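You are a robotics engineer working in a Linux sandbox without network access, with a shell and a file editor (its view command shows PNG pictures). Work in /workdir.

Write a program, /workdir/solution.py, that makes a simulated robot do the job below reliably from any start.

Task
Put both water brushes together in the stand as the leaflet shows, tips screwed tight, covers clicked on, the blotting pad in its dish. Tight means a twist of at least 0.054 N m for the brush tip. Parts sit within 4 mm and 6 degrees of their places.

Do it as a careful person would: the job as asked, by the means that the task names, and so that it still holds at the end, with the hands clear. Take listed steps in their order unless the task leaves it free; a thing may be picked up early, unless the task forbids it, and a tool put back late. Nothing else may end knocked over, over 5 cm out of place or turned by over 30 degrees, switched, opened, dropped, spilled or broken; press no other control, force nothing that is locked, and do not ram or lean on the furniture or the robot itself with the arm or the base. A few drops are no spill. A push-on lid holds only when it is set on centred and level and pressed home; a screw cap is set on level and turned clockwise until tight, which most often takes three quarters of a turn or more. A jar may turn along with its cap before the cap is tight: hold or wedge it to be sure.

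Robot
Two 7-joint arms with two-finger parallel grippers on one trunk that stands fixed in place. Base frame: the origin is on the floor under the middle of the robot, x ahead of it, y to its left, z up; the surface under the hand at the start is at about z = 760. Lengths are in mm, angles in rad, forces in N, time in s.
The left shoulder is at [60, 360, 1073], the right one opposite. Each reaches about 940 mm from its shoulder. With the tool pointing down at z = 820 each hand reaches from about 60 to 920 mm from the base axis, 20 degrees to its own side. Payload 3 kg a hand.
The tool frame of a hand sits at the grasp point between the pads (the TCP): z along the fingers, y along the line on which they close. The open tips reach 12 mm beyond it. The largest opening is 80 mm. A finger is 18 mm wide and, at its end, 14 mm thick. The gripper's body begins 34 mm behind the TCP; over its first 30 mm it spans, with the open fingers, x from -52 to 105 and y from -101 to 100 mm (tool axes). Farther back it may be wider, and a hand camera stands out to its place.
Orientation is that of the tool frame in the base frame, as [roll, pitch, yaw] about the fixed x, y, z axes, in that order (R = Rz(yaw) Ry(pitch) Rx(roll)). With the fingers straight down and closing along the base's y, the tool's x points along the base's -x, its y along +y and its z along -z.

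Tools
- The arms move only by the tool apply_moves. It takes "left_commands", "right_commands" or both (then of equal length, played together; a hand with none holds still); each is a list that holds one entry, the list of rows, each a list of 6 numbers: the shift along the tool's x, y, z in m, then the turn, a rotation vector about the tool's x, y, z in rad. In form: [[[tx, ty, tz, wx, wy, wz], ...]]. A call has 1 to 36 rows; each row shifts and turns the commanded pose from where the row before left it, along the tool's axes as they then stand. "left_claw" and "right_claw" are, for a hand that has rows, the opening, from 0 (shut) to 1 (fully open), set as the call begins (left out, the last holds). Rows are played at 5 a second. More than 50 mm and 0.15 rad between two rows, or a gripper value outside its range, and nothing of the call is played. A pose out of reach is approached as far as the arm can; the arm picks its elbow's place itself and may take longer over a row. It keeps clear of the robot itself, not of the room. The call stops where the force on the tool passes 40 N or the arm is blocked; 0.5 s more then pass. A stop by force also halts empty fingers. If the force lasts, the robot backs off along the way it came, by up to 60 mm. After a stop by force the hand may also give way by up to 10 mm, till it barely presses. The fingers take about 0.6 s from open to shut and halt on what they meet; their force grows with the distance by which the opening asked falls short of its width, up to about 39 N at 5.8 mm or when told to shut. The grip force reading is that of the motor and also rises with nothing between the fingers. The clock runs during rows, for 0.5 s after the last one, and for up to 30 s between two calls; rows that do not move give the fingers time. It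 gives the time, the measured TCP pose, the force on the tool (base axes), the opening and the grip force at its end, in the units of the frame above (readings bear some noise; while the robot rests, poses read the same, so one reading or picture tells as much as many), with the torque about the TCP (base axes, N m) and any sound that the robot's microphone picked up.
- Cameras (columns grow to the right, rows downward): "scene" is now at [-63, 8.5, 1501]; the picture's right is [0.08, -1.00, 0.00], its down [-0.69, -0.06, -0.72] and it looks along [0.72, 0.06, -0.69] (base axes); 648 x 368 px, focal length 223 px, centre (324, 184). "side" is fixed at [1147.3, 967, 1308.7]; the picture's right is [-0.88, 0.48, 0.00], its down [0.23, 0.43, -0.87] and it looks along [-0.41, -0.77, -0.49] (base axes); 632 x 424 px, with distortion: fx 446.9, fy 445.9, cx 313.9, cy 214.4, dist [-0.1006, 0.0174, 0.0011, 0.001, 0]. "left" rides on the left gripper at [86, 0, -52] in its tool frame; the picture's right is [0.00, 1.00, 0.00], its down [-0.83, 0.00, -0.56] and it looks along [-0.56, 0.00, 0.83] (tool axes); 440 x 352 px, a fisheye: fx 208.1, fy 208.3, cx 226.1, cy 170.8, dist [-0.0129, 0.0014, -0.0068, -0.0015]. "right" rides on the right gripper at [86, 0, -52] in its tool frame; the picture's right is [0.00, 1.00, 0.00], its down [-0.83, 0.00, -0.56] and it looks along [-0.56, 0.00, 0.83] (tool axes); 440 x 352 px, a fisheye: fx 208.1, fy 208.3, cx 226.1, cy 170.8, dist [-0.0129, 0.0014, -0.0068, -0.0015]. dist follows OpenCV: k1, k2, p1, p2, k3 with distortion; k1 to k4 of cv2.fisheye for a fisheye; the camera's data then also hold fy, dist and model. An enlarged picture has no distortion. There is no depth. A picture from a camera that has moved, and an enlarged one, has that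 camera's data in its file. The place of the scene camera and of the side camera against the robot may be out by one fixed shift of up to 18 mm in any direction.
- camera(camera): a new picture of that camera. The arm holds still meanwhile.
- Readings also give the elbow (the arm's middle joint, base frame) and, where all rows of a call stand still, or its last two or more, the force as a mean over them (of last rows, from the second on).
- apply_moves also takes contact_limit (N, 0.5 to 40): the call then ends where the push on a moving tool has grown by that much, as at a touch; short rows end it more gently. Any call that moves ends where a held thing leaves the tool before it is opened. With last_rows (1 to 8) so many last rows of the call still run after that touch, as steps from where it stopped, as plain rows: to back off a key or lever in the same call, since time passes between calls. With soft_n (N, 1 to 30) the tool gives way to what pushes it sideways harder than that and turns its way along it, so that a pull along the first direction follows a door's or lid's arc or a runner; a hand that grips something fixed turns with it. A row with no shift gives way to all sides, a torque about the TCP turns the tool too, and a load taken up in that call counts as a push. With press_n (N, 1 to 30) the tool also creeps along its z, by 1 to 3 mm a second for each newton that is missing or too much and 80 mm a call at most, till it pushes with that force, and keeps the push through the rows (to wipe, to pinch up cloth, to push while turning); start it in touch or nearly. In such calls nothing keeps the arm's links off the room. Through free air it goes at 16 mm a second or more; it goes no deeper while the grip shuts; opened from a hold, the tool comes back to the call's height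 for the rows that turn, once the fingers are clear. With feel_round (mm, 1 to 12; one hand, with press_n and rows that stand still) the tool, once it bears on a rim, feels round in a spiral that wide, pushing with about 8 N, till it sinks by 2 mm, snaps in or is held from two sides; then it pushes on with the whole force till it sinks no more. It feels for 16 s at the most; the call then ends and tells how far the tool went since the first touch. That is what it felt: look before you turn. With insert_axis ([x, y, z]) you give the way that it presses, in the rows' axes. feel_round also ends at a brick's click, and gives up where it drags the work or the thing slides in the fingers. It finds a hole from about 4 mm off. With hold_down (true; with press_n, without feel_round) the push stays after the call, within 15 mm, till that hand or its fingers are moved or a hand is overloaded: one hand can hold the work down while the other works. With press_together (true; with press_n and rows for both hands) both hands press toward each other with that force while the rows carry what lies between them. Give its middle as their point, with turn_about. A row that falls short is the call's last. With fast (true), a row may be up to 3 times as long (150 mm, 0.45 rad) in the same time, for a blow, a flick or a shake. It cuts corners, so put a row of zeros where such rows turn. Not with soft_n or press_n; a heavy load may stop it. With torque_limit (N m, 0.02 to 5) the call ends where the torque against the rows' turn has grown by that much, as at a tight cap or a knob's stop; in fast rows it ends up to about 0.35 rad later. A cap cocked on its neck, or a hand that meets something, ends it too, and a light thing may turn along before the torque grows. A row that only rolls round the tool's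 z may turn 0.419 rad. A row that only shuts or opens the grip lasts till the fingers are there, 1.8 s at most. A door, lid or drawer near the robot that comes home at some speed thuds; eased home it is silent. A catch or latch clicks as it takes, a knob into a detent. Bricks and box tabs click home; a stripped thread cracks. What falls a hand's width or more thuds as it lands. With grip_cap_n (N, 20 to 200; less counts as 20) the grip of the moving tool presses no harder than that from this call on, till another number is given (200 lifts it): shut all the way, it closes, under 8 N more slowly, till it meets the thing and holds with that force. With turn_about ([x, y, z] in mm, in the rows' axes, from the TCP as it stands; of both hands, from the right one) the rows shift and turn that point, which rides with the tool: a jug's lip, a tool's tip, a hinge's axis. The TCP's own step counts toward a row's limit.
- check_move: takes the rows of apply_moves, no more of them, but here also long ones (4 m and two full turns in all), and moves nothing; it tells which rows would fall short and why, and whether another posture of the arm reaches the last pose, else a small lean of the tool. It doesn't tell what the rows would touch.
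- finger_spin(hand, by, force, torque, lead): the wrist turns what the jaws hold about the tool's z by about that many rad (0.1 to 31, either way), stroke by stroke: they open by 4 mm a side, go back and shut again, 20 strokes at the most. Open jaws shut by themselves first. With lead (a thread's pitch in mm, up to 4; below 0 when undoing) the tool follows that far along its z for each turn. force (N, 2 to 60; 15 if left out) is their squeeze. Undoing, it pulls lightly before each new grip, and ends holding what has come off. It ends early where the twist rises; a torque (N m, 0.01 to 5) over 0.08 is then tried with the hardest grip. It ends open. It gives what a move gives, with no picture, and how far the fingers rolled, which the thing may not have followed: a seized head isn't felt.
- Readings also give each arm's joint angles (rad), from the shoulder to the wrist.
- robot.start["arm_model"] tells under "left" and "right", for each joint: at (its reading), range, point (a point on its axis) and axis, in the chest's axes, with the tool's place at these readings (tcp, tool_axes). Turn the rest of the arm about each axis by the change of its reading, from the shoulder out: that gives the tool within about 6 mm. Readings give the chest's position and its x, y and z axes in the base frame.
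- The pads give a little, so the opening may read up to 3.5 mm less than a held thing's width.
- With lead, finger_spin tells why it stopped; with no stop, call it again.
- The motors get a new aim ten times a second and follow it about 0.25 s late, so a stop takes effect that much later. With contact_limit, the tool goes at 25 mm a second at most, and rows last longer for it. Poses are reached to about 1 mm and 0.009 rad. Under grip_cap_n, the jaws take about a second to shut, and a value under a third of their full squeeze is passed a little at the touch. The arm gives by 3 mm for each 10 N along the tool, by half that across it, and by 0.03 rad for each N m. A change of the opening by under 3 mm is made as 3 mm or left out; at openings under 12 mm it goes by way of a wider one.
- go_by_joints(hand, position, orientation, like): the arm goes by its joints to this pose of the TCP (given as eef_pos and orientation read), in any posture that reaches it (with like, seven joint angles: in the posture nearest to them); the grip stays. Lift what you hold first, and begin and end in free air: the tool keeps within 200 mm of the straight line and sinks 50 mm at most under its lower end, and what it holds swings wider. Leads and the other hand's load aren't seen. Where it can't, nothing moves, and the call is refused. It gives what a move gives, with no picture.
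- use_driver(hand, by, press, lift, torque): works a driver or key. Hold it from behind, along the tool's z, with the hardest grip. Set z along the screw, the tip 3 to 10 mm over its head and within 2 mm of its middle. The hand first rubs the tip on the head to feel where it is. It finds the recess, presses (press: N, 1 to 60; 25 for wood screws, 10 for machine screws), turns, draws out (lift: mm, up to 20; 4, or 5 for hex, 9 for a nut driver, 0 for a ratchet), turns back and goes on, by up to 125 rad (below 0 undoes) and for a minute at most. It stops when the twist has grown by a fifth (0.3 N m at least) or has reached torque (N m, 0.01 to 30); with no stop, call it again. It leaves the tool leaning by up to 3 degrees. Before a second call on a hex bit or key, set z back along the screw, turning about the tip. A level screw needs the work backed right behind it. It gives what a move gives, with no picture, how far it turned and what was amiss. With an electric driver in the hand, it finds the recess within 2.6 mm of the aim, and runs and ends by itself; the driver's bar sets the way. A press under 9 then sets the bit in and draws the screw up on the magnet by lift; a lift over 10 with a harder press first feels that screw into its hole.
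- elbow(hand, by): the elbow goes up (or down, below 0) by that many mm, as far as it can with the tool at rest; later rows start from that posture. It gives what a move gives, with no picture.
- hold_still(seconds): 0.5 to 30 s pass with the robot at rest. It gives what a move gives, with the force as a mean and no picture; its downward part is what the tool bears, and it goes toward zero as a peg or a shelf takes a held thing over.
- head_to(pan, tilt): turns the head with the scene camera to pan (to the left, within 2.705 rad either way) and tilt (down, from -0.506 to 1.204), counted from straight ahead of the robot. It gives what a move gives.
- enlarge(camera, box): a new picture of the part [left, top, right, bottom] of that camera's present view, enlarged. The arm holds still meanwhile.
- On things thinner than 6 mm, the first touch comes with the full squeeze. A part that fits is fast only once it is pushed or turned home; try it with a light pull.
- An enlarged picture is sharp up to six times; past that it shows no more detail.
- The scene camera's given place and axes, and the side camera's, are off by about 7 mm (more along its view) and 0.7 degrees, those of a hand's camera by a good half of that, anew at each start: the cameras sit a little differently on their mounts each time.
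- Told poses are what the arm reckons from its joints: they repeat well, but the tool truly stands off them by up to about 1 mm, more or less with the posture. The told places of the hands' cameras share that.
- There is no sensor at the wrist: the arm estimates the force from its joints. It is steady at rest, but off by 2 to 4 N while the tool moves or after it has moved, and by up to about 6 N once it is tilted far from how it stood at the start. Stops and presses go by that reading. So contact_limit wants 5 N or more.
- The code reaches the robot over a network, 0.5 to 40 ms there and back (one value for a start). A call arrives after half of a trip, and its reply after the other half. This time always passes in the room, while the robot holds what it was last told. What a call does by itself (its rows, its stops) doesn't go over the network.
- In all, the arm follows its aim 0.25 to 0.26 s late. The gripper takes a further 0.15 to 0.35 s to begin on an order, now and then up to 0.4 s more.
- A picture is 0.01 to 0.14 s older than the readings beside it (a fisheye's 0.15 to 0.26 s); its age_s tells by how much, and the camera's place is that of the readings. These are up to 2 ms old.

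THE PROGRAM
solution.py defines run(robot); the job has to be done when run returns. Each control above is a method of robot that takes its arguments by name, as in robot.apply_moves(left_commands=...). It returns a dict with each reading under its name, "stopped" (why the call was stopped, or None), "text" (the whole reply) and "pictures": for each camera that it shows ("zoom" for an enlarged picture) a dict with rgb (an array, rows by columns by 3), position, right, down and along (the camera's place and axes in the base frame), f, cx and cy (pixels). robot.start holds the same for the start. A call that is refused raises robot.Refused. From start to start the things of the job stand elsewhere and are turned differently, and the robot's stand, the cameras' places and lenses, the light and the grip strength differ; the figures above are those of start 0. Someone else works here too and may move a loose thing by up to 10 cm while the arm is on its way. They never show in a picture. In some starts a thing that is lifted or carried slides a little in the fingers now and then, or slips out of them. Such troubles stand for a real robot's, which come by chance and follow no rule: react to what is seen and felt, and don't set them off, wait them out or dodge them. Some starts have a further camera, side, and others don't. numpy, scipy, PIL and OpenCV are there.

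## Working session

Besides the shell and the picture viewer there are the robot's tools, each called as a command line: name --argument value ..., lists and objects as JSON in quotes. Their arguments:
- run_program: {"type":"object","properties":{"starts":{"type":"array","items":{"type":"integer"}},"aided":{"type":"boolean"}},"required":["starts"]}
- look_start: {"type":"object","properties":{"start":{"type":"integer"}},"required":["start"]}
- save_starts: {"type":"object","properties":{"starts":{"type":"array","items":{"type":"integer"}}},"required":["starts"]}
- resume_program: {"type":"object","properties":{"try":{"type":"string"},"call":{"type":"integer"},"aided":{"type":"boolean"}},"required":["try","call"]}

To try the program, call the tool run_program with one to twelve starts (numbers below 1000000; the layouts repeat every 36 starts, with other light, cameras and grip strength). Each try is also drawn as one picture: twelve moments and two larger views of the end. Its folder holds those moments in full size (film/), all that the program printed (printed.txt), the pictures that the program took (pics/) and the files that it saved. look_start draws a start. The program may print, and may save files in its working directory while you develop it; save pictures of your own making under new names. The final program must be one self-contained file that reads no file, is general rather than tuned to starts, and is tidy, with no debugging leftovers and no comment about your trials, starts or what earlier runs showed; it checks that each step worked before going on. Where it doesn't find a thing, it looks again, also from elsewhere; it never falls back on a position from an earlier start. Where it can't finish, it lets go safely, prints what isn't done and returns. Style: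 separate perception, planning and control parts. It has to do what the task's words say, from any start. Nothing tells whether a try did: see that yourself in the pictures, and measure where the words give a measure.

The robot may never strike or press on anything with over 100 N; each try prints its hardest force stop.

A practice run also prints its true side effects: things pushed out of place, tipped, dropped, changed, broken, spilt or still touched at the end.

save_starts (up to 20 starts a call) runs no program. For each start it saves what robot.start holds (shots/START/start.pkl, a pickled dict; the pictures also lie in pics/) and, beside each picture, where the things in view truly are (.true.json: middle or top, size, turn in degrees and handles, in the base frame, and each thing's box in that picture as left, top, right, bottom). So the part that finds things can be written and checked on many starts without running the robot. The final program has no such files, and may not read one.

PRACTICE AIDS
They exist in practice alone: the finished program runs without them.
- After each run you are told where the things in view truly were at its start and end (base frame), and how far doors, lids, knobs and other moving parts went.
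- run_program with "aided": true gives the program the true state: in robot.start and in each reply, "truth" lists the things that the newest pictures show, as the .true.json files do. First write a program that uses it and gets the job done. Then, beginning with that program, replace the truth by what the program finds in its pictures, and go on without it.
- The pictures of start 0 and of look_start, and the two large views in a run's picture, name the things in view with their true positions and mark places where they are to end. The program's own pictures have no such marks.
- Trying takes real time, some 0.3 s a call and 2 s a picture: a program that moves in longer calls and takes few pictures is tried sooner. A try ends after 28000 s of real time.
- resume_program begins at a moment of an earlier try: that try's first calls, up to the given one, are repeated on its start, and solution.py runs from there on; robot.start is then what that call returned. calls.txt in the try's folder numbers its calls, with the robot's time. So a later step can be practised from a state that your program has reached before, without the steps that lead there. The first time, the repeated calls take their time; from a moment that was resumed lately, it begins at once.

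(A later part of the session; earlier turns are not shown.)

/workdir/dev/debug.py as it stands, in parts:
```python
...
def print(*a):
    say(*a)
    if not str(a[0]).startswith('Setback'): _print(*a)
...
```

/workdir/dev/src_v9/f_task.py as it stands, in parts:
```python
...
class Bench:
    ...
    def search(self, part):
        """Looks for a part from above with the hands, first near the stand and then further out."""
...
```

run_program --starts '[117,119,123,125,126,127,128,131,133,134,136,137]'

```text
start 117: the program ran to its end; ended at 1352 s after 885 calls; force stops 0; side effects: none; picture: runs/043_start117/film.png
truly, at the start (base frame, mm): blotting pad middle [653.0, 112.0, 776.0], turned -63.0 degrees; brush barrel middle [790.0, 129.0, 780.0], turned 180.0 degrees; brush barrel middle [790.0, -170.0, 780.0], turned 0.0 degrees; brush tip middle [821.0, 112.0, 772.0], turned -74.0 degrees; brush cover middle [737.0, 158.0, 773.0], turned -73.0 degrees; brush tip middle [718.0, -107.0, 772.0], turned -45.0 degrees; brush cover middle [729.0, -228.0, 773.0], turned -2.0 degrees; water brush leaflet middle [730.0, 445.0, 893.0], turned -95.0 degrees; project board middle [750.0, -20.0, 770.0], turned -90.0 degrees; brush stand middle [780.0, -24.0, 783.0], turned -90.0 degrees
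truly, at the end (base frame, mm): blotting pad middle [781.0, -72.0, 785.0], turned -90.0 degrees; brush barrel middle [780.0, 30.0, 821.0], turned 90.0 degrees; brush barrel middle [780.0, -20.0, 821.0], turned 89.0 degrees; brush tip middle [780.0, 30.0, 889.0], turned 158.0 degrees; brush cover middle [780.0, 30.0, 901.0], turned 165.0 degrees; brush tip middle [780.0, -20.0, 889.0], turned -167.0 degrees; brush cover middle [780.0, -20.0, 901.0], turned 167.0 degrees; water brush leaflet middle [730.0, 445.0, 893.0], turned -95.0 degrees
Done.
setbacks 0 cpu 88

start 119: the program ran to its end; ended at 1385 s after 986 calls; force stops 0; side effects: none; picture: runs/043_start119/film.png
truly, at the start (base frame, mm): blotting pad middle [640.0, 30.0, 777.0], turned -90.0 degrees; brush barrel middle [740.0, 180.0, 780.0], turned 180.0 degrees; brush barrel middle [740.0, -120.0, 780.0], turned 0.0 degrees; brush tip middle [650.0, -54.0, 772.0], turned -162.0 degrees; brush cover middle [624.0, 161.0, 773.0], turned 55.0 degrees; brush tip middle [656.0, -118.0, 772.0], turned -43.0 degrees; brush cover middle [624.0, -15.0, 773.0], turned 71.0 degrees; water brush leaflet middle [693.0, 520.0, 893.0], turned -83.0 degrees; sponge middle [880.0, -325.0, 776.0]; blank white card middle [867.0, -166.0, 765.0], its own corners [[825.0, -222.0, 765.0], [907.0, -223.0, 765.0], [909.0, -110.0, 765.0], [827.0, -109.0, 765.0]], 100% lying open; brush stand middle [730.0, 27.0, 783.0], turned -90.0 degrees; project board middle [700.0, 30.0, 770.0], turned -90.0 degrees
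truly, at the end (base frame, mm): blotting pad middle [731.0, -22.0, 785.0], turned -90.0 degrees; brush barrel middle [730.0, 80.0, 821.0], turned 90.0 degrees; brush barrel middle [730.0, 30.0, 821.0], turned 90.0 degrees; brush tip middle [730.0, 80.0, 889.0], turned -152.0 degrees; brush cover middle [624.0, 161.0, 773.0], turned 55.0 degrees; brush tip middle [656.0, -119.0, 772.0], turned -53.0 degrees; brush cover middle [624.0, -15.0, 773.0], turned 73.0 degrees; water brush leaflet middle [693.0, 520.0, 893.0], turned -83.0 degrees
truly, parts that move: embossing folder turns from 0 (shut) to 104 (open) degrees: -0 at the start, -0 to -0 on the way, -0 at the end
Giving up: the fingers met something on their way to the orange tip.
Not done: orange tip, blue cover, orange cover.
setbacks 14 cpu 111

start 123: the program ran to its end; ended at 1993 s after 948 calls; force stops 0; side effects: none; picture: runs/043_start123/film.png
truly, at the start (base frame, mm): blotting pad middle [619.0, -113.0, 777.0], turned 16.0 degrees; brush barrel middle [740.0, 79.0, 780.0], turned 180.0 degrees; brush barrel middle [740.0, -220.0, 780.0], turned 0.0 degrees; brush tip middle [696.0, 138.0, 772.0], turned 129.0 degrees; brush cover middle [802.0, -96.0, 770.0], turned 54.0 degrees; brush tip middle [669.0, -240.0, 772.0], turned 153.0 degrees; brush cover middle [675.0, -341.0, 768.0], turned -113.0 degrees; water brush leaflet middle [662.0, 403.0, 893.0], turned -90.0 degrees; brush stand middle [730.0, -74.0, 783.0], turned -90.0 degrees; pen cap middle [903.0, 154.0, 771.0], turned 72.0 degrees; project board middle [700.0, -70.0, 770.0], turned -90.0 degrees; blue card middle [885.0, 285.0, 760.0], its own corners [[826.0, 322.0, 760.0], [831.0, 240.0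, 760.0], [944.0, 248.0, 760.0], [939.0, 330.0, 760.0]], 100% lying open; water brush middle [864.0, -19.0, 772.0], turned 146.0 degrees; harbour brush pen middle [939.0, 130.0, 770.0], turned -105.0 degrees; brush head middle [920.0, 22.0, 772.0], turned 149.0 degrees; lagoon brush pen middle [956.0, 137.0, 770.0], turned 72.0 degrees
truly, at the end (base frame, mm): blotting pad middle [727.0, -124.0, 785.0], turned -93.0 degrees; brush barrel middle [731.0, -21.0, 821.0], turned 87.0 degrees; brush barrel middle [728.0, -71.0, 821.0], turned 89.0 degrees; brush tip middle [731.0, -21.0, 889.0], turned -169.0 degrees; brush cover middle [731.0, -21.0, 901.0], turned -149.0 degrees; brush tip middle [728.0, -71.0, 889.0], turned -154.0 degrees; brush cover middle [728.0, -71.0, 901.0], turned -137.0 degrees; water brush leaflet middle [662.0, 403.0, 893.0], turned -90.0 degrees
Done.
setbacks 2 cpu 90

start 125: the program ran to its end; ended at 1354 s after 866 calls; force stops 0; side effects: none; picture: runs/043_start125/film.png
truly, at the start (base frame, mm): blotting pad middle [539.0, 170.0, 777.0], turned -98.0 degrees; brush barrel middle [640.0, 229.0, 780.0], turned 180.0 degrees; brush barrel middle [640.0, -70.0, 780.0], turned 0.0 degrees; brush tip middle [525.0, 244.0, 772.0], turned 79.0 degrees; brush cover middle [524.0, 283.0, 773.0], turned 54.0 degrees; brush tip middle [573.0, -123.0, 772.0], turned -62.0 degrees; brush cover middle [568.0, -15.0, 773.0], turned 96.0 degrees; blank white card middle [767.0, -116.0, 765.0], its own corners [[725.0, -172.0, 765.0], [807.0, -173.0, 765.0], [809.0, -60.0, 765.0], [727.0, -59.0, 765.0]], 100% lying open; brush stand middle [630.0, 76.0, 783.0], turned -90.0 degrees; project board middle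 [600.0, 80.0, 770.0], turned -90.0 degrees; sponge middle [780.0, -275.0, 776.0]; water brush middle [764.0, 131.0, 772.0], turned 146.0 degrees; terry cloth middle [894.0, -18.0, 772.0], its own corners [[906.0, 77.0, 768.0], [879.0, -70.0, 768.0], [881.0, -152.0, 772.0], [855.0, 59.0, 781.0]], 52% lying open; ink mixing dish middle [905.0, -235.0, 773.0], turned -90.0 degrees; water brush leaflet middle [596.0, 561.0, 893.0], turned -88.0 degrees; brush head middle [820.0, 172.0, 772.0], turned 149.0 degrees
truly, at the end (base frame, mm): blotting pad middle [630.0, 27.0, 785.0], turned -90.0 degrees; brush barrel middle [631.0, 130.0, 821.0], turned 90.0 degrees; brush barrel middle [630.0, 81.0, 821.0], turned 90.0 degrees; brush tip middle [631.0, 130.0, 889.0], turned -157.0 degrees; brush cover middle [631.0, 130.0, 901.0], turned -170.0 degrees; brush tip middle [630.0, 81.0, 889.0], turned 163.0 degrees; brush cover middle [630.0, 81.0, 901.0], turned 166.0 degrees; water brush leaflet middle [596.0, 561.0, 893.0], turned -88.0 degrees
truly, parts that move: embossing folder turns from 0 (shut) to 104 (open) degrees: -0 at the start, -0 to -0 on the way, -0 at the end; press bed slides from 0 (shut) to 235 (open) mm: 0 at the start, 0 to 0 on the way, 0 at the end
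Done.
setbacks 0 cpu 82

start 126: the program ran to its end; ended at 1460 s after 969 calls; force stops 0; side effects: none; picture: runs/043_start126/film.png
truly, at the start (base frame, mm): blotting pad middle [593.0, 4.0, 777.0], turned 53.0 degrees; brush barrel middle [690.0, 79.0, 780.0], turned 180.0 degrees; brush barrel middle [690.0, -220.0, 780.0], turned 0.0 degrees; brush tip middle [628.0, -229.0, 772.0], turned -140.0 degrees; brush cover middle [641.0, 90.0, 774.0], turned -5.0 degrees; brush tip middle [623.0, -83.0, 772.0], turned -58.0 degrees; brush cover middle [573.0, -88.0, 774.0], turned -30.0 degrees; brush stand middle [680.0, -74.0, 783.0], turned -90.0 degrees; blank white card middle [817.0, -266.0, 765.0], its own corners [[775.0, -322.0, 765.0], [857.0, -323.0, 765.0], [859.0, -210.0, 765.0], [777.0, -209.0, 765.0]], 100% lying open; project board middle [650.0, -70.0, 770.0], turned -90.0 degrees; sponge middle [830.0, -425.0, 776.0]; water brush leaflet middle [630.0, 435.0, 893.0], turned -86.0 degrees; water brush middle [814.0, -19.0, 772.0], turned 146.0 degrees; terry cloth middle [944.0, -168.0, 772.0], its own corners [[956.0, -73.0, 768.0], [929.0, -220.0, 768.0], [931.0, -302.0, 772.0], [904.0, -91.0, 781.0]], 52% lying open; pen cap middle [846.0, 100.0, 771.0], turned -103.0 degrees
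truly, at the end (base frame, mm): blotting pad middle [680.0, -122.0, 785.0], turned -90.0 degrees; brush barrel middle [680.0, -21.0, 821.0], turned 90.0 degrees; brush barrel middle [681.0, -70.0, 821.0], turned 90.0 degrees; brush tip middle [680.0, -21.0, 889.0], turned -167.0 degrees; brush cover middle [680.0, -21.0, 901.0], turned 165.0 degrees; brush tip middle [681.0, -70.0, 889.0], turned -168.0 degrees; brush cover middle [681.0, -70.0, 901.0], turned -166.0 degrees; water brush leaflet middle [630.0, 435.0, 893.0], turned -86.0 degrees
Done.
setbacks 0 cpu 93

start 127: the program ran to its end; ended at 1363 s after 881 calls; force stops 0; side effects: none; picture: runs/043_start127/film.png
truly, at the start (base frame, mm): blotting pad middle [602.0, -240.0, 775.0], turned 166.0 degrees; brush barrel middle [740.0, 29.0, 780.0], turned 180.0 degrees; brush barrel middle [740.0, -270.0, 780.0], turned 0.0 degrees; brush tip middle [699.0, 61.0, 772.0], turned 112.0 degrees; brush cover middle [799.0, 80.0, 773.0], turned 9.0 degrees; brush tip middle [663.0, -96.0, 772.0], turned -89.0 degrees; brush cover middle [615.0, -290.0, 773.0], turned 97.0 degrees; water brush leaflet middle [697.0, 389.0, 893.0], turned -87.0 degrees; brush stand middle [730.0, -124.0, 783.0], turned -90.0 degrees; project board middle [700.0, -120.0, 770.0], turned -90.0 degrees
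truly, at the end (base frame, mm): blotting pad middle [728.0, -174.0, 785.0], turned 179.0 degrees; brush barrel middle [730.0, -71.0, 821.0], turned 90.0 degrees; brush barrel middle [729.0, -121.0, 821.0], turned 92.0 degrees; brush tip middle [730.0, -71.0, 889.0], turned 169.0 degrees; brush cover middle [730.0, -71.0, 901.0], turned 166.0 degrees; brush tip middle [729.0, -121.0, 889.0], turned -150.0 degrees; brush cover middle [729.0, -121.0, 901.0], turned -177.0 degrees; water brush leaflet middle [697.0, 389.0, 893.0], turned -87.0 degrees
Done.
setbacks 0 cpu 81

start 128: the program ran to its end; ended at 1419 s after 921 calls; force stops 0; side effects: none; picture: runs/043_start128/film.png
truly, at the start (base frame, mm): blotting pad middle [689.0, -169.0, 777.0], turned 134.0 degrees; brush barrel middle [790.0, 80.0, 780.0], turned -180.0 degrees; brush barrel middle [790.0, -220.0, 780.0], turned 0.0 degrees; brush tip middle [682.0, -19.0, 772.0], turned 148.0 degrees; brush cover middle [740.0, 38.0, 773.0], turned -65.0 degrees; brush tip middle [851.0, 36.0, 771.0], turned -41.0 degrees; brush cover middle [839.0, -208.0, 773.0], turned 37.0 degrees; water brush leaflet middle [746.0, 391.0, 893.0], turned -93.0 degrees; brush stand middle [780.0, -73.0, 783.0], turned -90.0 degrees; project board middle [750.0, -70.0, 770.0], turned -90.0 degrees; pen cap middle [936.0, 146.0, 771.0], turned -105.0 degrees
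truly, at the end (base frame, mm): blotting pad middle [781.0, -124.0, 785.0], turned -90.0 degrees; brush barrel middle [780.0, -20.0, 821.0], turned 89.0 degrees; brush barrel middle [781.0, -69.0, 821.0], turned 90.0 degrees; brush tip middle [780.0, -20.0, 889.0], turned 145.0 degrees; brush cover middle [780.0, -20.0, 901.0], turned 169.0 degrees; brush tip middle [781.0, -69.0, 889.0], turned 179.0 degrees; brush cover middle [781.0, -69.0, 901.0], turned -165.0 degrees
Done.
setbacks 0 cpu 88

start 131: the program ran to its end; ended at 1332 s after 880 calls; force stops 0; side effects: none; picture: runs/043_start131/film.png
truly, at the start (base frame, mm): blotting pad middle [506.0, 57.0, 776.0], turned 65.0 degrees; brush barrel middle [640.0, 229.0, 780.0], turned 180.0 degrees; brush barrel middle [640.0, -70.0, 780.0], turned 0.0 degrees; brush tip middle [590.0, 193.0, 772.0], turned -168.0 degrees; brush cover middle [488.0, 273.0, 768.0], turned 160.0 degrees; brush tip middle [587.0, 267.0, 772.0], turned 48.0 degrees; brush cover middle [581.0, -46.0, 773.0], turned 6.0 degrees; sponge middle [780.0, -275.0, 776.0]; blank white card middle [767.0, -116.0, 765.0], its own corners [[725.0, -172.0, 765.0], [807.0, -173.0, 765.0], [809.0, -60.0, 765.0], [727.0, -59.0, 765.0]], 100% lying open; ink mixing dish middle [905.0, -235.0, 773.0], turned -90.0 degrees; brush stand middle [630.0, 76.0, 783.0], turned -90.0 degrees; water brush leaflet middle [599.0, 604.0, 893.0], turned -91.0 degrees; project board middle [600.0, 80.0, 770.0], turned -90.0 degrees; terry cloth middle [894.0, -18.0, 772.0], its own corners [[906.0, 77.0, 768.0], [879.0, -70.0, 768.0], [881.0, -152.0, 772.0], [855.0, 59.0, 781.0]], 52% lying open; water brush middle [764.0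, 131.0, 772.0], turned 146.0 degrees; pen cap middle [796.0, 250.0, 771.0], turned -103.0 degrees
truly, at the end (base frame, mm): blotting pad middle [630.0, 26.0, 785.0], turned 90.0 degrees; brush barrel middle [630.0, 129.0, 821.0], turned 91.0 degrees; brush barrel middle [630.0, 80.0, 821.0], turned 91.0 degrees; brush tip middle [631.0, 129.0, 889.0], turned -168.0 degrees; brush cover middle [631.0, 129.0, 901.0], turned 110.0 degrees; brush tip middle [630.0, 80.0, 889.0], turned 145.0 degrees; brush cover middle [630.0, 80.0, 901.0], turned 172.0 degrees; water brush leaflet middle [599.0, 604.0, 893.0], turned -91.0 degrees
truly, parts that move: embossing folder turns from 0 (shut) to 104 (open) degrees: -0 at the start, -0 to -0 on the way, -0 at the end; press bed slides from 0 (shut) to 235 (open) mm: 0 at the start, 0 to 0 on the way, 0 at the end
Done.
setbacks 0 cpu 87

start 133: the program ran to its end; ended at 1660 s after 1114 calls; force stops 0; side effects: none; picture: runs/043_start133/film.png
truly, at the start (base frame, mm): blotting pad middle [845.0, 105.0, 776.0], turned -163.0 degrees; brush barrel middle [790.0, 130.0, 780.0], turned -180.0 degrees; brush barrel middle [790.0, -170.0, 780.0], turned 0.0 degrees; brush tip middle [826.0, -157.0, 772.0], turned 55.0 degrees; brush cover middle [684.0, -53.0, 774.0], turned -2.0 degrees; brush tip middle [714.0, 29.0, 772.0], turned -143.0 degrees; brush cover middle [831.0, -230.0, 774.0], turned -20.0 degrees; water brush leaflet middle [762.0, 496.0, 893.0], turned -88.0 degrees
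truly, at the end (base frame, mm): blotting pad middle [780.0, -74.0, 785.0], turned 90.0 degrees; brush barrel middle [781.0, 30.0, 821.0], turned 90.0 degrees; brush barrel middle [780.0, -20.0, 821.0], turned 91.0 degrees; brush tip middle [781.0, 30.0, 889.0], turned -170.0 degrees; brush cover middle [781.0, 30.0, 901.0], turned 165.0 degrees; brush tip middle [780.0, -20.0, 889.0], turned 8.0 degrees; brush cover middle [780.0, -20.0, 901.0], turned -165.0 degrees; water brush leaflet middle [762.0, 496.0, 893.0], turned -88.0 degrees
Done.
setbacks 1 cpu 106

start 134: the program ran to its end; ended at 1424 s after 905 calls; force stops 0; side effects: none; picture: runs/043_start134/film.png
truly, at the start (base frame, mm): blotting pad middle [550.0, 4.0, 777.0], turned 76.0 degrees; brush barrel middle [640.0, 79.0, 780.0], turned 180.0 degrees; brush barrel middle [640.0, -220.0, 780.0], turned 0.0 degrees; brush tip middle [562.0, -104.0, 772.0], turned -77.0 degrees; brush cover middle [525.0, -88.0, 773.0], turned 27.0 degrees; brush tip middle [690.0, 86.0, 771.0], turned 52.0 degrees; brush cover middle [580.0, -304.0, 771.0], turned -49.0 degrees; brush stand middle [630.0, -74.0, 783.0], turned -90.0 degrees; project board middle [600.0, -70.0, 770.0], turned -90.0 degrees; sponge middle [780.0, -425.0, 776.0]; blank white card middle [767.0, -266.0, 765.0], its own corners [[725.0, -322.0, 765.0], [807.0, -323.0, 765.0], [809.0, -210.0, 765.0], [727.0, -209.0, 765.0]], 100% lying open
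truly, at the end (base frame, mm): blotting pad middle [631.0, -123.0, 785.0], turned -180.0 degrees; brush barrel middle [630.0, -21.0, 821.0], turned 88.0 degrees; brush barrel middle [630.0, -70.0, 821.0], turned 90.0 degrees; brush tip middle [630.0, -21.0, 889.0], turned 169.0 degrees; brush cover middle [630.0, -21.0, 901.0], turned -165.0 degrees; brush tip middle [630.0, -70.0, 889.0], turned -159.0 degrees; brush cover middle [630.0, -70.0, 901.0], turned 161.0 degrees; water brush leaflet middle [598.0, 458.0, 893.0], turned -96.0 degrees
Done.
setbacks 0 cpu 90

start 136: the program ran to its end; ended at 1437 s after 923 calls; force stops 0; side effects: none; picture: runs/043_start136/film.png
truly, at the start (base frame, mm): blotting pad middle [651.0, 96.0, 775.0], turned 112.0 degrees; brush barrel middle [790.0, 179.0, 780.0], turned 180.0 degrees; brush barrel middle [790.0, -120.0, 780.0], turned 0.0 degrees; brush tip middle [846.0, 102.0, 770.0], turned 12.0 degrees; brush cover middle [859.0, 251.0, 767.0], turned 13.0 degrees; brush tip middle [832.0, -196.0, 770.0], turned -162.0 degrees; brush cover middle [739.0, -165.0, 773.0], turned -42.0 degrees; brush stand middle [780.0, 26.0, 783.0], turned -90.0 degrees; project board middle [750.0, 30.0, 770.0], turned -90.0 degrees; water brush leaflet middle [737.0, 556.0, 893.0], turned -91.0 degrees; pen cap middle [936.0, 246.0, 771.0], turned -105.0 degrees; pen cap middle [953.0, 254.0, 771.0], turned 72.0 degrees; pen cap middle [956.0, 211.0, 771.0], turned 74.0 degrees; water brush middle [914.0, 81.0, 772.0], turned 146.0 degrees; blue card middle [935.0, 385.0, 760.0], its own corners [[876.0, 422.0, 760.0], [881.0, 340.0, 760.0], [994.0, 348.0, 760.0], [989.0, 430.0, 760.0]], 100%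 lying open; brush head middle [970.0, 122.0, 772.0], turned 149.0 degrees
truly, at the end (base frame, mm): blotting pad middle [780.0, -23.0, 785.0], turned 180.0 degrees; brush barrel middle [780.0, 80.0, 821.0], turned 92.0 degrees; brush barrel middle [780.0, 30.0, 821.0], turned 89.0 degrees; brush tip middle [780.0, 80.0, 889.0], turned 173.0 degrees; brush cover middle [780.0, 80.0, 901.0], turned 15.0 degrees; brush tip middle [780.0, 30.0, 889.0], turned 89.0 degrees; brush cover middle [780.0, 30.0, 901.0], turned 164.0 degrees; water brush leaflet middle [737.0, 556.0, 893.0], turned -91.0 degrees
truly, parts that move: embossing folder turns from 0 (shut) to 104 (open) degrees: -0 at the start, -0 to -0 on the way, -0 at the end; press bed slides from 0 (shut) to 235 (open) mm: 0 at the start, 0 to 0 on the way, 0 at the end
Done.
setbacks 0 cpu 85

start 137: the program ran to its end; ended at 2745 s after 2004 calls; force stops 0; side effects: wb orange cover on the floor; picture: runs/043_start137/film.png
truly, at the start (base frame, mm): blotting pad middle [627.0, 67.0, 777.0], turned 76.0 degrees; brush barrel middle [740.0, 179.0, 780.0], turned 180.0 degrees; brush barrel middle [740.0, -120.0, 780.0], turned 0.0 degrees; brush tip middle [598.0, -93.0, 768.0], turned 141.0 degrees; brush cover middle [806.0, 140.0, 768.0], turned -19.0 degrees; brush tip middle [657.0, -17.0, 772.0], turned 124.0 degrees; brush cover middle [598.0, -176.0, 770.0], turned -134.0 degrees; water brush leaflet middle [693.0, 546.0, 893.0], turned -84.0 degrees; brush stand middle [730.0, 26.0, 783.0], turned -90.0 degrees; project board middle [700.0, 30.0, 770.0], turned -90.0 degrees; blue card middle [885.0, 385.0, 760.0], its own corners [[826.0, 422.0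, 760.0], [831.0, 340.0, 760.0], [944.0, 348.0, 760.0], [939.0, 430.0, 760.0]], 100% lying open; water brush middle [864.0, 81.0, 772.0], turned 146.0 degrees
truly, at the end (base frame, mm): blotting pad middle [730.0, -23.0, 785.0], turned -180.0 degrees; brush barrel middle [730.0, 80.0, 821.0], turned 89.0 degrees; brush barrel middle [730.0, 30.0, 821.0], turned 92.0 degrees; brush tip middle [730.0, 80.0, 889.0], turned 7.0 degrees; brush cover middle [730.0, 80.0, 901.0], turned 44.0 degrees; brush tip middle [730.0, 30.0, 889.0], turned 168.0 degrees; brush cover middle [315.0, -267.0, 8.0], turned 127.0 degrees; water brush leaflet middle [693.0, 546.0, 893.0], turned -84.0 degrees
truly, parts that move: embossing folder turns from 0 (shut) to 104 (open) degrees: -0 at the start, -0 to -0 on the way, -0 at the end; press bed slides from 0 (shut) to 235 (open) mm: 0 at the start, 0 to 0 on the way, 0 at the end; press crank turns from 0 (shut) to 360 (open) degrees: 0 at the start, 0 to 0 on the way, 0 at the end
~~~~~~~~^^
  File "solution.py", line 2683, in work
    self.persist(self.assemble, attempts=2)
    ~~~~~~~~~~~~^^^^^^^^^^^^^^^^^^^^^^^^^^^
  File "solution.py", line 2656, in persist
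    return step(*arguments)
  File "solution.py", line 2677, in assemble
    self.persist(self.fit, part)
    ~~~~~~~~~~~~^^^^^^^^^^^^^^^^
  File "solution.py", line 2656, in persist
    return step(*arguments)
  File "solution.py", line 2664, in fit
    self.seat(part)
    ~~~~~~~~~^^^^^^
  File "solution.py", line 2525, in seat
    self.fetch(part)
    ~~~~~~~~~~^^^^^^
  File "solution.py", line 2423, in fetch
    self.locate(part)
    ~~~~~~~~~~~^^^^^^
  File "solution.py", line 2093, in locate
    self.search(part)
    ~~~~~~~~~~~^^^^^^
  File "solution.py", line 2762, in g
    t=time.process_time(); r=f(self,*a,**k)
                             ~^^^^^^^^^^^^^
  File "solution.py", line 2051, in search
    if part.frame is not None and self.inspect(part):
                                  ~~~~~~~~~~~~^^^^^^
  File "solution.py", line 2069, in inspect
    if slants and self.aim_camera(arm, part.hub, slants.pop(0), (190, 250, 320), without=[part]):
                  ~~~~~~~~~~~~~~~^^^^^^^^^^^^^^^^^^^^^^^^^^^^^^^^^^^^^^^^^^^^^^^^^^^^^^^^^^^^^^^
  File "solution.py", line 1925, in aim_camera
    if any(self.travel(arm, [joints], goal, alone) for _, joints, goal in options[:3]):
       ~~~^^^^^^^^^^^^^^^^^^^^^^^^^^^^^^^^^^^^^^^^^^^^^^^^^^^^^^^^^^^^^^^^^^^^^^^^^^^^
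  File "solution.py", line 1925, in <genexpr>
    if any(self.travel(arm, [joints], goal, alone) for _, joints, goal in options[:3]):
           ~~~~~~~~~~~^^^^^^^^^^^^^^^^^^^^^^^^^^^^
  File "solution.py", line 1893, in travel
    if all(arm.swing(step) for step in steps) and arm.swing(joints, goal):
       ~~~^^^^^^^^^^^^^^^^^^^^^^^^^^^^^^^^^^^
  File "solution.py", line 1893, in <genexpr>
    if all(arm.swing(step) for step in steps) and arm.swing(joints, goal):
           ~~~~~~~~~^^^^^^
  File "solution.py", line 1757, in swing
    reply = self.link.call('go_by_joints', hand=self.side, position=goal[:3, 3].tolist(), like=joints.tolist(),
                           orientation=roll_pitch_yaw(goal[:3, :3]))
  File "solution.py", line 2719, in call
    if NOW['n']>2000 and 'finish' not in [f.name for f in traceback.extract_stack()]: raise RuntimeError('budget')
                                                                                      ^^^^^^^^^^^^^^^^^^^^^^^^^^^^
RuntimeError: budget

setbacks 9 cpu 146
```

```bash
cd /workdir && awk '/TAKE orange tip/{f=1} f' runs/043_start119/trace.txt | grep -E "TAKE|last_look|Setback|STOP" | head -18 | cut -c1-200; grep "trial orange tip" runs/043_start119/trace.txt | head -4 | cut -c1-200; grep close_on runs/043_start119/trace.txt; echo ==== 137; grep -E "orange cover|STOP|heard: thud|lay_down" runs/043_start137/trace.txt | head -16 | cut -c1-200
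```

```text
[585 861s] TAKE orange tip fetch right bite 6.5 off [5.5  0.02 8.  ] toolz [-1. -0.  0.] open 29 cost 3.7/4.8 way [ 0.  0. 45.]
[590 868s]  fit last_look orange tip [ 656.37 -117.9   772.12] hd 14 tilt 100.0 sup 0.95 cov 0.98 d [0.36 0.3  0.17] [ 0.08 -0.56 -0.  ]  
[596 876s] Setback: the fingers met something on their way to the orange tip.
[621 906s] TAKE orange tip fetch right bite 6.5 off [5.5  0.02 8.  ] toolz [-1. -0. -0.] open 29 cost 3.7/6.8 way [ 0.  0. 45.]
[625 913s]  fit last_look orange tip [ 656.46 -117.99  772.24] hd 14 tilt 99.8 sup 0.93 cov 0.98 d [0.42 0.34 0.37] [ 0.11 -0.26 -0.  ]  
[631 921s] Setback: the fingers met something on their way to the orange tip.
[656 950s] TAKE orange tip fetch right bite 6.5 off [5.5  0.02 8.  ] toolz [-1. -0. -0.] open 29 cost 3.7/8.8 way [ 0.  0. 45.]
[660 956s]  fit last_look orange tip [ 656.2  -118.01  772.19] hd 14 tilt 99.9 sup 0.93 cov 0.98 d [ 0.47  0.29 -0.06] [ 0.13 -0.29  0.  ]  
[664 963s] Setback: the fingers met something on their way to the orange tip.
[691 995s] TAKE orange tip fetch right bite 6.5 off [5.5  0.02 8.  ] toolz [-1. -0. -0.] open 29 cost 3.7/10.8 way [ 0.  0. 45.]
[696 1002s]  fit last_look orange tip [ 656.28 -118.07  772.04] hd 14 tilt 100.1 sup 0.91 cov 0.98 d [ 0.38  0.26 -0.  ] [ 0.12 -0.77 -0.  ]  
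[701 1010s] Setback: the fingers met something on their way to the orange tip.
[726 1040s] TAKE orange tip fetch right bite 6.5 off [5.5  0.01 8.  ] toolz [-1. -0.  0.] open 29 cost 3.7/12.8 way [ 0.  0. 45.]
[730 1047s]  fit last_look orange tip [ 656.74 -118.06  772.09] hd 14 tilt 99.9 sup 0.92 cov 0.98 d [0.44 0.47 0.47] [ 0.05 -0.51  0.  ]  
[736 1056s] Setback: the fingers met something on their way to the orange tip.
[762 1087s] TAKE orange tip fetch right bite 6.5 off [5.5  0.01 8.  ] toolz [-1. -0.  0.] open 29 cost 3.7/14.8 way [ 0.  0. 45.]
[766 1094s]  fit last_look orange tip [ 656.67 -117.98  772.07] hd 14 tilt 99.8 sup 0.92 cov 0.98 d [0.4  0.24 0.39] [-0.04 -0.28 -0.  ]  
[772 1102s] Setback: the fingers met something on their way to the orange tip.
[585 861s]  fit trial orange tip [ 656.1  -117.68  771.92] hd 14 tilt 99.4 sup 0.98 cov 0.99 d [-1.32 -0.35  1.76] [-0.95  0.58 -0.  ]  
[585 861s]  fit trial orange tip [ 626.91 -122.79  773.39] hd -175 tilt 91.6 sup 0.38 cov 0.89 d [-1.46  0.52  2.69] [-9.97  8.31  0.01]  
[621 906s]  fit trial orange tip [ 655.97 -117.79  771.94] hd 14 tilt 99.6 sup 0.97 cov 0.99 d [-0.09 -0.18  1.06] [-0.98  0.42 -0.  ]  
[621 906s]  fit trial orange tip [ 628.17 -127.88  772.86] hd -156 tilt 93.1 sup 0.38 cov 0.88 d [-0.31 -0.48  2.91] [ 9.32  6.8  -0.07]  
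[171 205s] close_on right magenta pad w 39.5 F 16.2 dz 1.1 
[324 402s] close_on left blue barrel w 16.7 F 16.0 dz -0.0 
[401 501s] close_on right orange barrel w 16.7 F 16.0 dz 0.3 
[484 606s] close_on right blue tip w 15.4 F 17.1 dz 0.1 
==== 137
[179 215s] heard: thud, thud
[194 233s]  spot missing ['orange cover']
[194 233s]  spot missing ['orange cover']
[219 268s]  spot missing ['orange cover']
[219 268s]  spot missing ['orange cover']
[285 358s] lay_down  
[294 368s]  spot missing ['orange cover']
[294 368s]  spot missing ['orange cover']
[319 400s]  spot missing ['orange cover']
[319 400s]  spot missing ['orange cover']
[396 500s]  spot missing ['orange cover']
[396 500s]  spot missing ['orange cover']
[476 601s]  spot missing ['orange cover']
[476 601s]  spot missing ['orange cover']
[564 812s] STOP finger_spin the twist at the wrist rose to the torque asked for
[566 825s] STOP finger_spin the twist at the wrist rose to the torque asked for
```

```bash
cd /workdir && grep -E "Setback|spin \(|stand \[|lower|see_seated|reach_over" runs/043_start123/trace.txt | awk '/reach_over/{f=1} f' | head -60 | cut -c1-170; grep Setback runs/043_start133/trace.txt
```

```text
[577 745s] reach_over right q [ 0.44  0.78  0.04  1.23 -0.04  1.14 -1.09] 
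[579 746s]  fit see_seated blue tip [730.24 -20.14 891.8 ] hd 127 tilt 0.3 sup 0.86 cov 0.56 d [ 0.52 -0.21 -1.18] [-0.2  -0.15 -0.  ]  
[585 774s] spin (6.283, False) [730.3 -20.2 889.9] F [-0.6 -2.1 -0.4] q7 1.911 
[587 811s] spin (6.283, False) [730.4 -19.  888.6] F [ 0.7 -1.1 -0.3] q7 -0.976 
[589 842s] spin (6.283, False) [729.7 -21.  887.9] F [-1.3 -0.9  0.8] q7 -0.986 
[591 855s] spin (0.209, True) [729.7 -19.9 887.7] F [ 0.2 -0.2 -0.2] q7 -0.511 
[593 873s] spin (0.96, True) [729.9 -19.9 887.9] F [-0.2 -1.2  0.4] q7 -0.82 
[595 888s] spin (0.454, True) [730.2 -20.1 887.9] F [ 1.4 -0.6 -0.7] q7 -0.489 
[597 908s] spin (2.496, True) [729.4 -21.  887.9] F [-0.9 -2.  -0.2] q7 0.614 
[599 928s] spin (1.868, True) [730.2 -20.4 887.7] F [ 0.5 -0.1 -0.1] q7 1.028 
[601 976s] spin (5.463, True) [729.9 -21.8 887.8] F [-1.7 -1.5 -0.5] q7 0.679 
[603 1024s] spin (6.283, False) [729.  -20.1 887.7] F [ 0.3 -1.2 -0.1] q7 -0.651 
[605 1039s] spin (0.611, True) [729.  -20.  887.8] F [ 0.2 -1.1  0. ] q7 -1.311 
[607 1058s] spin (1.553, True) [729.9 -20.  887.9] F [-0.9 -1.5 -0.6] q7 0.663 
[610 1066s] Setback: the blue tip did not come tight.
[613 1072s] reach_over right q [ 0.43  0.78  0.05  1.23 -0.04  1.13 -1.09] 
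[615 1072s]  fit see_seated blue tip [730.06 -21.09 889.08] hd -102 tilt 0.9 sup 0.89 cov 0.46 d [ 0.34 -0.92 -3.9 ] [ 0.85 -0.19 -0.  ]  
[618 1091s] spin (0.698, True) [730.  -20.8 890.6] F [-0.4 -1.3  1.1] q7 -0.309 
[620 1129s] spin (3.718, True) [730.2 -20.3 890.4] F [-0.2 -1.  -0.7] q7 -0.297 
[622 1146s] spin (0.576, True) [729.3 -20.  890.3] F [ 0.1 -1.7  0.8] q7 -0.274 
[624 1161s] spin (0.209, True) [729.4 -19.7 889.9] F [ 0.6 -0.6  0.9] q7 -0.71 
[636 1177s]  stand [728.03 -44.62 799.98] 0.03 sup 0.95
[697 1252s] lower True left [-0.1  -0.57 -0.29] F [0.1 1.7 2.8] q [ 0.62  0.69 -0.12  1.89 -2.48  0.93 -0.27] 
[701 1257s]  stand [729.91 -45.29 799.98] -0.32 sup 1.00
[713 1274s] reach_over right q [ 0.39  0.69  0.03  1.38 -0.02  1.07 -1.15] 
[715 1275s]  fit see_seated orange tip [730.12 -69.88 892.08] hd 109 tilt 0.2 sup 0.87 cov 0.85 d [ 0.31  0.04 -0.89] [-0.23 -0.08  0.  ]  
[721 1303s] spin (6.283, False) [728.6 -69.3 889.4] F [-0.7 -2.  -0.6] q7 1.833 
[723 1330s] spin (6.283, False) [727.9 -70.4 888.7] F [ 0.5 -2.3 -0.6] q7 1.859 
[725 1370s] spin (6.283, False) [728.9 -72.6 887.9] F [ 0.1 -0.1 -1.2] q7 -0.757 
[727 1400s] spin (2.164, True) [728.3 -71.7 887.8] F [-1.4 -1.6 -0.8] q7 0.429 
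[729 1432s] spin (4.119, True) [730.4 -69.8 887.7] F [-0.6 -1.1 -0.7] q7 -0.105 
[731 1487s] spin (5.568, True) [730.6 -71.2 887.9] F [-0.7 -2.3  1.3] q7 -2.285 
[733 1512s] spin (1.082, True) [730.8 -70.5 889.4] F [-0.1 -0.9  0.2] q7 -0.667 
[735 1533s] spin (1.536, True) [730.7 -71.4 889.5] F [ 0.  -0.9 -1. ] q7 -0.192 
[737 1558s] spin (1.274, True) [730.1 -71.  889.3] F [-0.4 -0.9  0.3] q7 -0.642 
[739 1577s] spin (2.496, True) [729.5 -71.3 887.9] F [-0.1  0.2  0.5] q7 0.644 
[741 1593s] spin (0.332, True) [729.7 -69.8 887.2] F [-0.4 -1.1  1.3] q7 -0.686 
[743 1608s] spin (0.332, True) [729.8 -69.1 887.4] F [ 0.9 -1.3 -0.7] q7 -0.653 
[746 1613s] Setback: the orange tip did not come tight.
[750 1621s] reach_over right q [ 0.39  0.69  0.03  1.38 -0.02  1.07 -1.15] 
[752 1622s]  fit see_seated orange tip [727.49 -73.15 890.12] hd -87 tilt 1.0 sup 0.82 cov 0.76 d [-2.35 -2.96 -2.86] [ 0.97  0.05 -0.  ]  
[758 1643s] spin (0.401, True) [727.8 -72.3 890.5] F [-0.3 -0.3 -0.1] q7 -0.578 
[760 1661s] spin (0.925, True) [728.5 -70.2 890.6] F [ 0.5 -0.1 -0.1] q7 -1.04 
[762 1678s] spin (0.942, True) [728.7 -70.6 890. ] F [ 1.1 -1.1 -0.2] q7 -1.038 
[764 1692s] spin (0.401, True) [729.5 -70.4 889.8] F [-1.  -1.  -1.5] q7 -0.588 
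[766 1708s] spin (0.419, True) [729.2 -69.3 889.7] F [ 0.3 -1.3  0. ] q7 -0.574 
[768 1724s] spin (0.401, True) [729.9 -70.2 889.7] F [-0.8 -2.6 -0.2] q7 -0.565 
[770 1739s] spin (0.401, True) [729.3 -69.8 890. ] F [ 0.2 -0.7  1. ] q7 -0.572 
[772 1754s] spin (0.035, True) [729.2 -68.8 889.6] F [-0.5 -0.9  0.1] q7 -0.859 
[784 1771s]  stand [727.16 -46.25 799.98] -2.19 sup 0.93
[851 1863s] lower True left [ 0.22 -0.04  1.14] F [ 2.2 -1.3  4. ] q [ 0.58  0.77  0.08  1.75 -2.43  1.11 -0.44] 
[856 1871s]  stand [729.05 -46.81 799.98] -2.50 sup 1.00
[869 1888s]  stand [727.17 -46.03 799.98] -2.13 sup 0.95
[928 1962s] lower True left [0.43 0.43 1.75] F [-0.7  2.3 -1.9] q [ 0.76  0.67 -0.24  1.93 -2.43  1.03 -0.23] 
[933 1971s]  stand [729.52 -46.62 799.98] -2.46 sup 1.00
[942 1982s]  stand [728.82 -46.58 799.98] -2.48 sup 1.00
[327 415s] Setback: the left arm was stopped: stopped in row 6 (left hand): the held thing left the tool; the commanded pose is now the measured one.
```

```bash
cd /workdir && python3 - <<'E'
import re,glob
for f in sorted(glob.glob('runs/04[0-3]*/trace.txt')+glob.glob('runs/035*/trace.txt')):
    o=''
    for l in open(f):
        if 'reach_over' in l: o+=' |'
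        m=re.search(r'spin \(([\d.]+), (\w+)\)',l)
        if m: o+=' '+('O' if m[1]=='6.283' and m[2]=='False' else f'{float(m[1]):.1f}{m[2][0]}')
    F=[float(x) for x in re.findall(r'close_on.* F ([\d.]+)',open(f).read())]
    print(f.split('/')[1][:3],f.split('start')[1][:-10],f'{sum(F)/max(1,len(F)):.0f}',o.replace('O O O','3O').replace('O O','2O'))
E
sed -n 1,40p runs/043_start137/trace.txt | grep -v "stand \[" | cut -c1-210 | head -24; sed -n 150,195p runs/043_start137/calls.txt | tr '\n' ';'
```

```text
035 38 27  | 3O 0.2T 0.0T | 3O 0.2T 0.1T
035 42 35  | 3O 0.6T 0.4T 0.0T | 3O 0.2T 0.0T
035 43 29  | 3O 0.3T 3.9T O 0.2T 0.0T | 3O 0.0T 0.0T
035 44 27  | 3O 0.0T 0.1T | 3O 0.3T 0.2T
035 46 30  | 3O 1.5T 0.6T 0.5T 0.0T | 3O 0.5T 0.0T
035 48 28  | 2O 5.5T 0.1T | 3O 0.0T 0.1T
035 49 37  | 3O 3.0T 0.0T | 3O 0.2T 0.2T
035 57 33 
035 60 30  | 3O 1.5T 1.8T 2.8T 0.0T | 3O 4.2T 0.2T
035 63 39  | 3O 0.2T 0.1T | 3O 0.3T 0.1T
035 73 28  | 3O 0.8T 0.4T 0.3T 0.1T | 3O 0.3T 0.0T
035 76 26  | 3O 0.3T 0.0T | 3O 0.0T 0.1T
040 0 38  | | 3O 0.2T 0.4T 0.4T 0.0T | 2O 5.6T 0.2T
040 14 28  | 3O 0.2T 0.0T | 3O 0.0T 0.2T | |
040 16 39  | 3O 0.3T 0.0T | 3O 0.0T 0.3T 0.2T | |
040 22 27  | 3O 2.3T 0.2T | 3O 0.2T 0.2T
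040 32 38  | 3O 1.3T 0.7T 0.0T | 3O 3.2T 0.7T 0.2T
040 37 43  | 3O 0.0T 0.0T | 3O 0.2T 0.9T 0.2T
040 39 31  | 3O 0.0T 0.2T | 3O 0.0T 0.2T
040 48 28  | 3O 0.2T 0.0T | 3O 0.2T 0.0T
040 49 37  | 3O 3.4T 2.4T 0.0T | 3O 2.0T 2.5T 0.6T 2.5T 0.6T 0.2T
040 57 36  | 3O 3.2T 0.6T 0.0T | 32O 1.0T 0.4T 1.6T 4.3T 4.0F 1.2T 0.1T
041 12 17  | 3O 0.6T 4.5T 0.0T | 3O 0.2T 0.9T 0.2T
041 14 17  | 3O 0.2T 0.2T | 3O 0.0T 0.0T
041 16 19 
041 22 17  | 3O 0.6T 0.2T | 3O 0.3T 0.2T
041 32 19  | 3O 3.4T 0.0T | 2O 6.0T 0.4T 0.6T 0.0T
041 37 17  | 3O 0.6T 0.0T | 3O 0.2T 0.2T
041 49 19  | 3O 0.1T 0.0T | 3O 0.2T 0.2T
041 5 20  |
042 14 17  | 3O 0.2T 0.0T | 3O 0.3T 0.1T
042 16 19 
042 21 19  | 3O 0.5T 2.4T 0.0T | 3O 3.4T 0.3T 0.0T
042 24 17  | 3O 0.2T 0.0T | 2O 6.1T 0.0T
042 3 19  | 3O 0.2T 0.0T | 3O 0.2T 0.0T
042 31 18  | 2O 6.0T 3.1T 0.6T 0.0T | 3O 0.0T 0.2T
042 5 20  | 3O 0.2T 0.0T | 3O 0.0T 0.2T
042 7 18  | 3O 0.0T 0.0T | 3O 0.2T 0.2T
043 117 17  | 3O 0.2T 0.2T | 3O 0.2T 0.1T
043 119 16  | 3O 1.6T 0.9T 0.0T
043 123 18  | 3O 0.2T 1.0T 0.5T 2.5T 1.9T 5.5T O 0.6T 1.6T | 0.7T 3.7T 0.6T 0.2T | 3O 2.2T 4.1T 5.6T 1.1T 1.5T 1.3T 2.5T 0.3T 0.3T | 0.4T 0.9T 0.9T 0.4T 0.4T 0.4T 0.4T 0.0T
043 125 19  | 3O 0.3T 0.3T 0.2T | 3O 0.2T 0.0T
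043 126 18  | 3O 0.0T 0.2T | 3O 0.2T 0.0T
043 127 19  | 3O 0.2T 0.1T | 3O 0.9T 0.0T
043 128 18  | 3O 0.2T 0.0T | 3O 0.3T 0.0T
043 131 19  | 3O 0.0T 0.2T | 2O 6.1T 0.0T
043 133 17  | 3O 0.3T 0.0T | 3O 0.0T 0.0T
043 134 19  | 3O 0.2T 0.2T | 3O 0.5T 1.5T 0.7T 0.0T
043 136 18  | 2O 5.8T 0.0T | 3O 0.4T 2.4T 0.2T
043 137 20  | 3O 0.0T 0.2T | 3O 0.2T 0.0T
[48 52s] calibrate left [ 5.08  2.14 -3.72] [-0.23 -0.11  0.19] [0.98 0.98 1.05] 
[90 98s] calibrate right [-4.6  -7.11  1.02] [-0.11  0.01 -0.3 ] [0.98 1.   1.02] 
[104 115s] measure_leaflet [695.27 547.25 892.45] 5.6 
[112 125s]  spot missing []
[112 125s]  spot missing []
[115 131s]  spot missing []
[115 131s]  spot missing []
[131 152s]  fit trial magenta pad [627.49  68.25 776.95] hd -15 tilt 1.9 sup 0.91 cov 0.92 d [ 1.4  -1.23 -3.57] [ 1.86 -0.02  1.  ]  
[131 152s] TAKE magenta pad fetch right bite 10.0 off [-0.   0.  24.5] toolz [-0. -0. -1.] open 54 cost 0.0/1.3 way [ 0.  0. 45.]
[145 172s]  fit last_look magenta pad [627.64  66.75 776.05] hd -20 tilt 2.0 sup 0.97 cov 0.96 d [-1.42 -0.54 -0.89] [ 0.08 -0.17  0.01]  
[149 180s] close_on right magenta pad w 39.2 F 19.5 dz -0.3 
[161 196s] post_watcher left [641.2 140.4 927.2] q [ 0.23  0.35 -0.02  2.16  1.76  0.84 -0.15] 
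[172 204s]  fit look_in_hand magenta pad [729.88 -24.19 818.73] hd 124 tilt 0.5 sup 0.77 cov 0.92 d [-0.57 -0.21  1.8 ] [-0.17  0.5  -0.52]  
[178 213s] lower True left [0.4  0.58 2.17] F [-2.3  0.3 -0.1] q [ 0.42  0.99  0.06  1.24 -0.05  0.91 -1.1 ] 
[179 215s] heard: thud, thud
[180 217s] let_go magenta pad  
[182 218s]  fit misplaced magenta pad [731.02 -21.39 782.68] hd 48 tilt 2.1 sup 0.97 cov 0.86 d [ 1.13  0.05 -2.27] [-1.52  1.39 -0.5 ]  
[182 218s] misplaced left [] 
[194 233s]  spot missing ['orange cover']
[194 233s]  spot missing ['orange cover']
[211 255s]  fit trial orange tip [656.7  -17.06 772.38] hd 76 tilt 99.1 sup 0.95 cov 0.99 d [-0.36  0.04  1.26] [ 1.41  0.92 -0.  ]  
[211 255s]  fit trial orange tip [648.99 -44.32 771.58] hd -107 tilt 102.1 sup 0.46 cov 0.87 d [-0.41  0.12  1.72] [-2.41 -2.11  0.  ]  
[219 268s]  spot missing ['orange cover']
[219 268s]  spot missing ['orange cover']
150 182.1 s apply_moves;151 183.0 s go_by_joints;152 184.2 s go_by_joints;153 185.3 s go_by_joints;154 186.5 s go_by_joints;155 187.6 s go_by_joints;156 188.7 s go_by_joints;157 189.9 s go_by_joints;158 192.5 s go_by_joints;159 193.9 s go_by_joints;160 195.2 s go_by_joints;161 196.3 s go_by_joints;162 197.4 s apply_moves;163 198.4 s hold_still;164 198.4 s enlarge;165 199.5 s hold_still;166 199.5 s enlarge;167 200.7 s apply_moves;168 202.0 s apply_moves;169 203.0 s hold_still;170 203.0 s enlarge;171 204.0 s hold_still;172 204.0 s enlarge;173 205.6 s apply_moves;174 206.7 s apply_moves;175 207.8 s apply_moves;176 208.9 s apply_moves;177 210.6 s apply_moves;178 213.0 s apply_moves;179 215.1 s apply_moves;180 217.0 s apply_moves;181 218.0 s hold_still;182 218.0 s enlarge;183 219.5 s go_by_joints;184 220.8 s go_by_joints;185 222.9 s go_by_joints;186 224.4 s go_by_joints;187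 225.4 s go_by_joints;188 227.1 s go_by_joints;189 228.2 s go_by_joints;190 229.6 s go_by_joints;191 230.9 s go_by_joints;192 231.9 s head_to;193 232.9 s hold_still;194 232.9 s enlarge;195 238.3 s go_by_joints;
```

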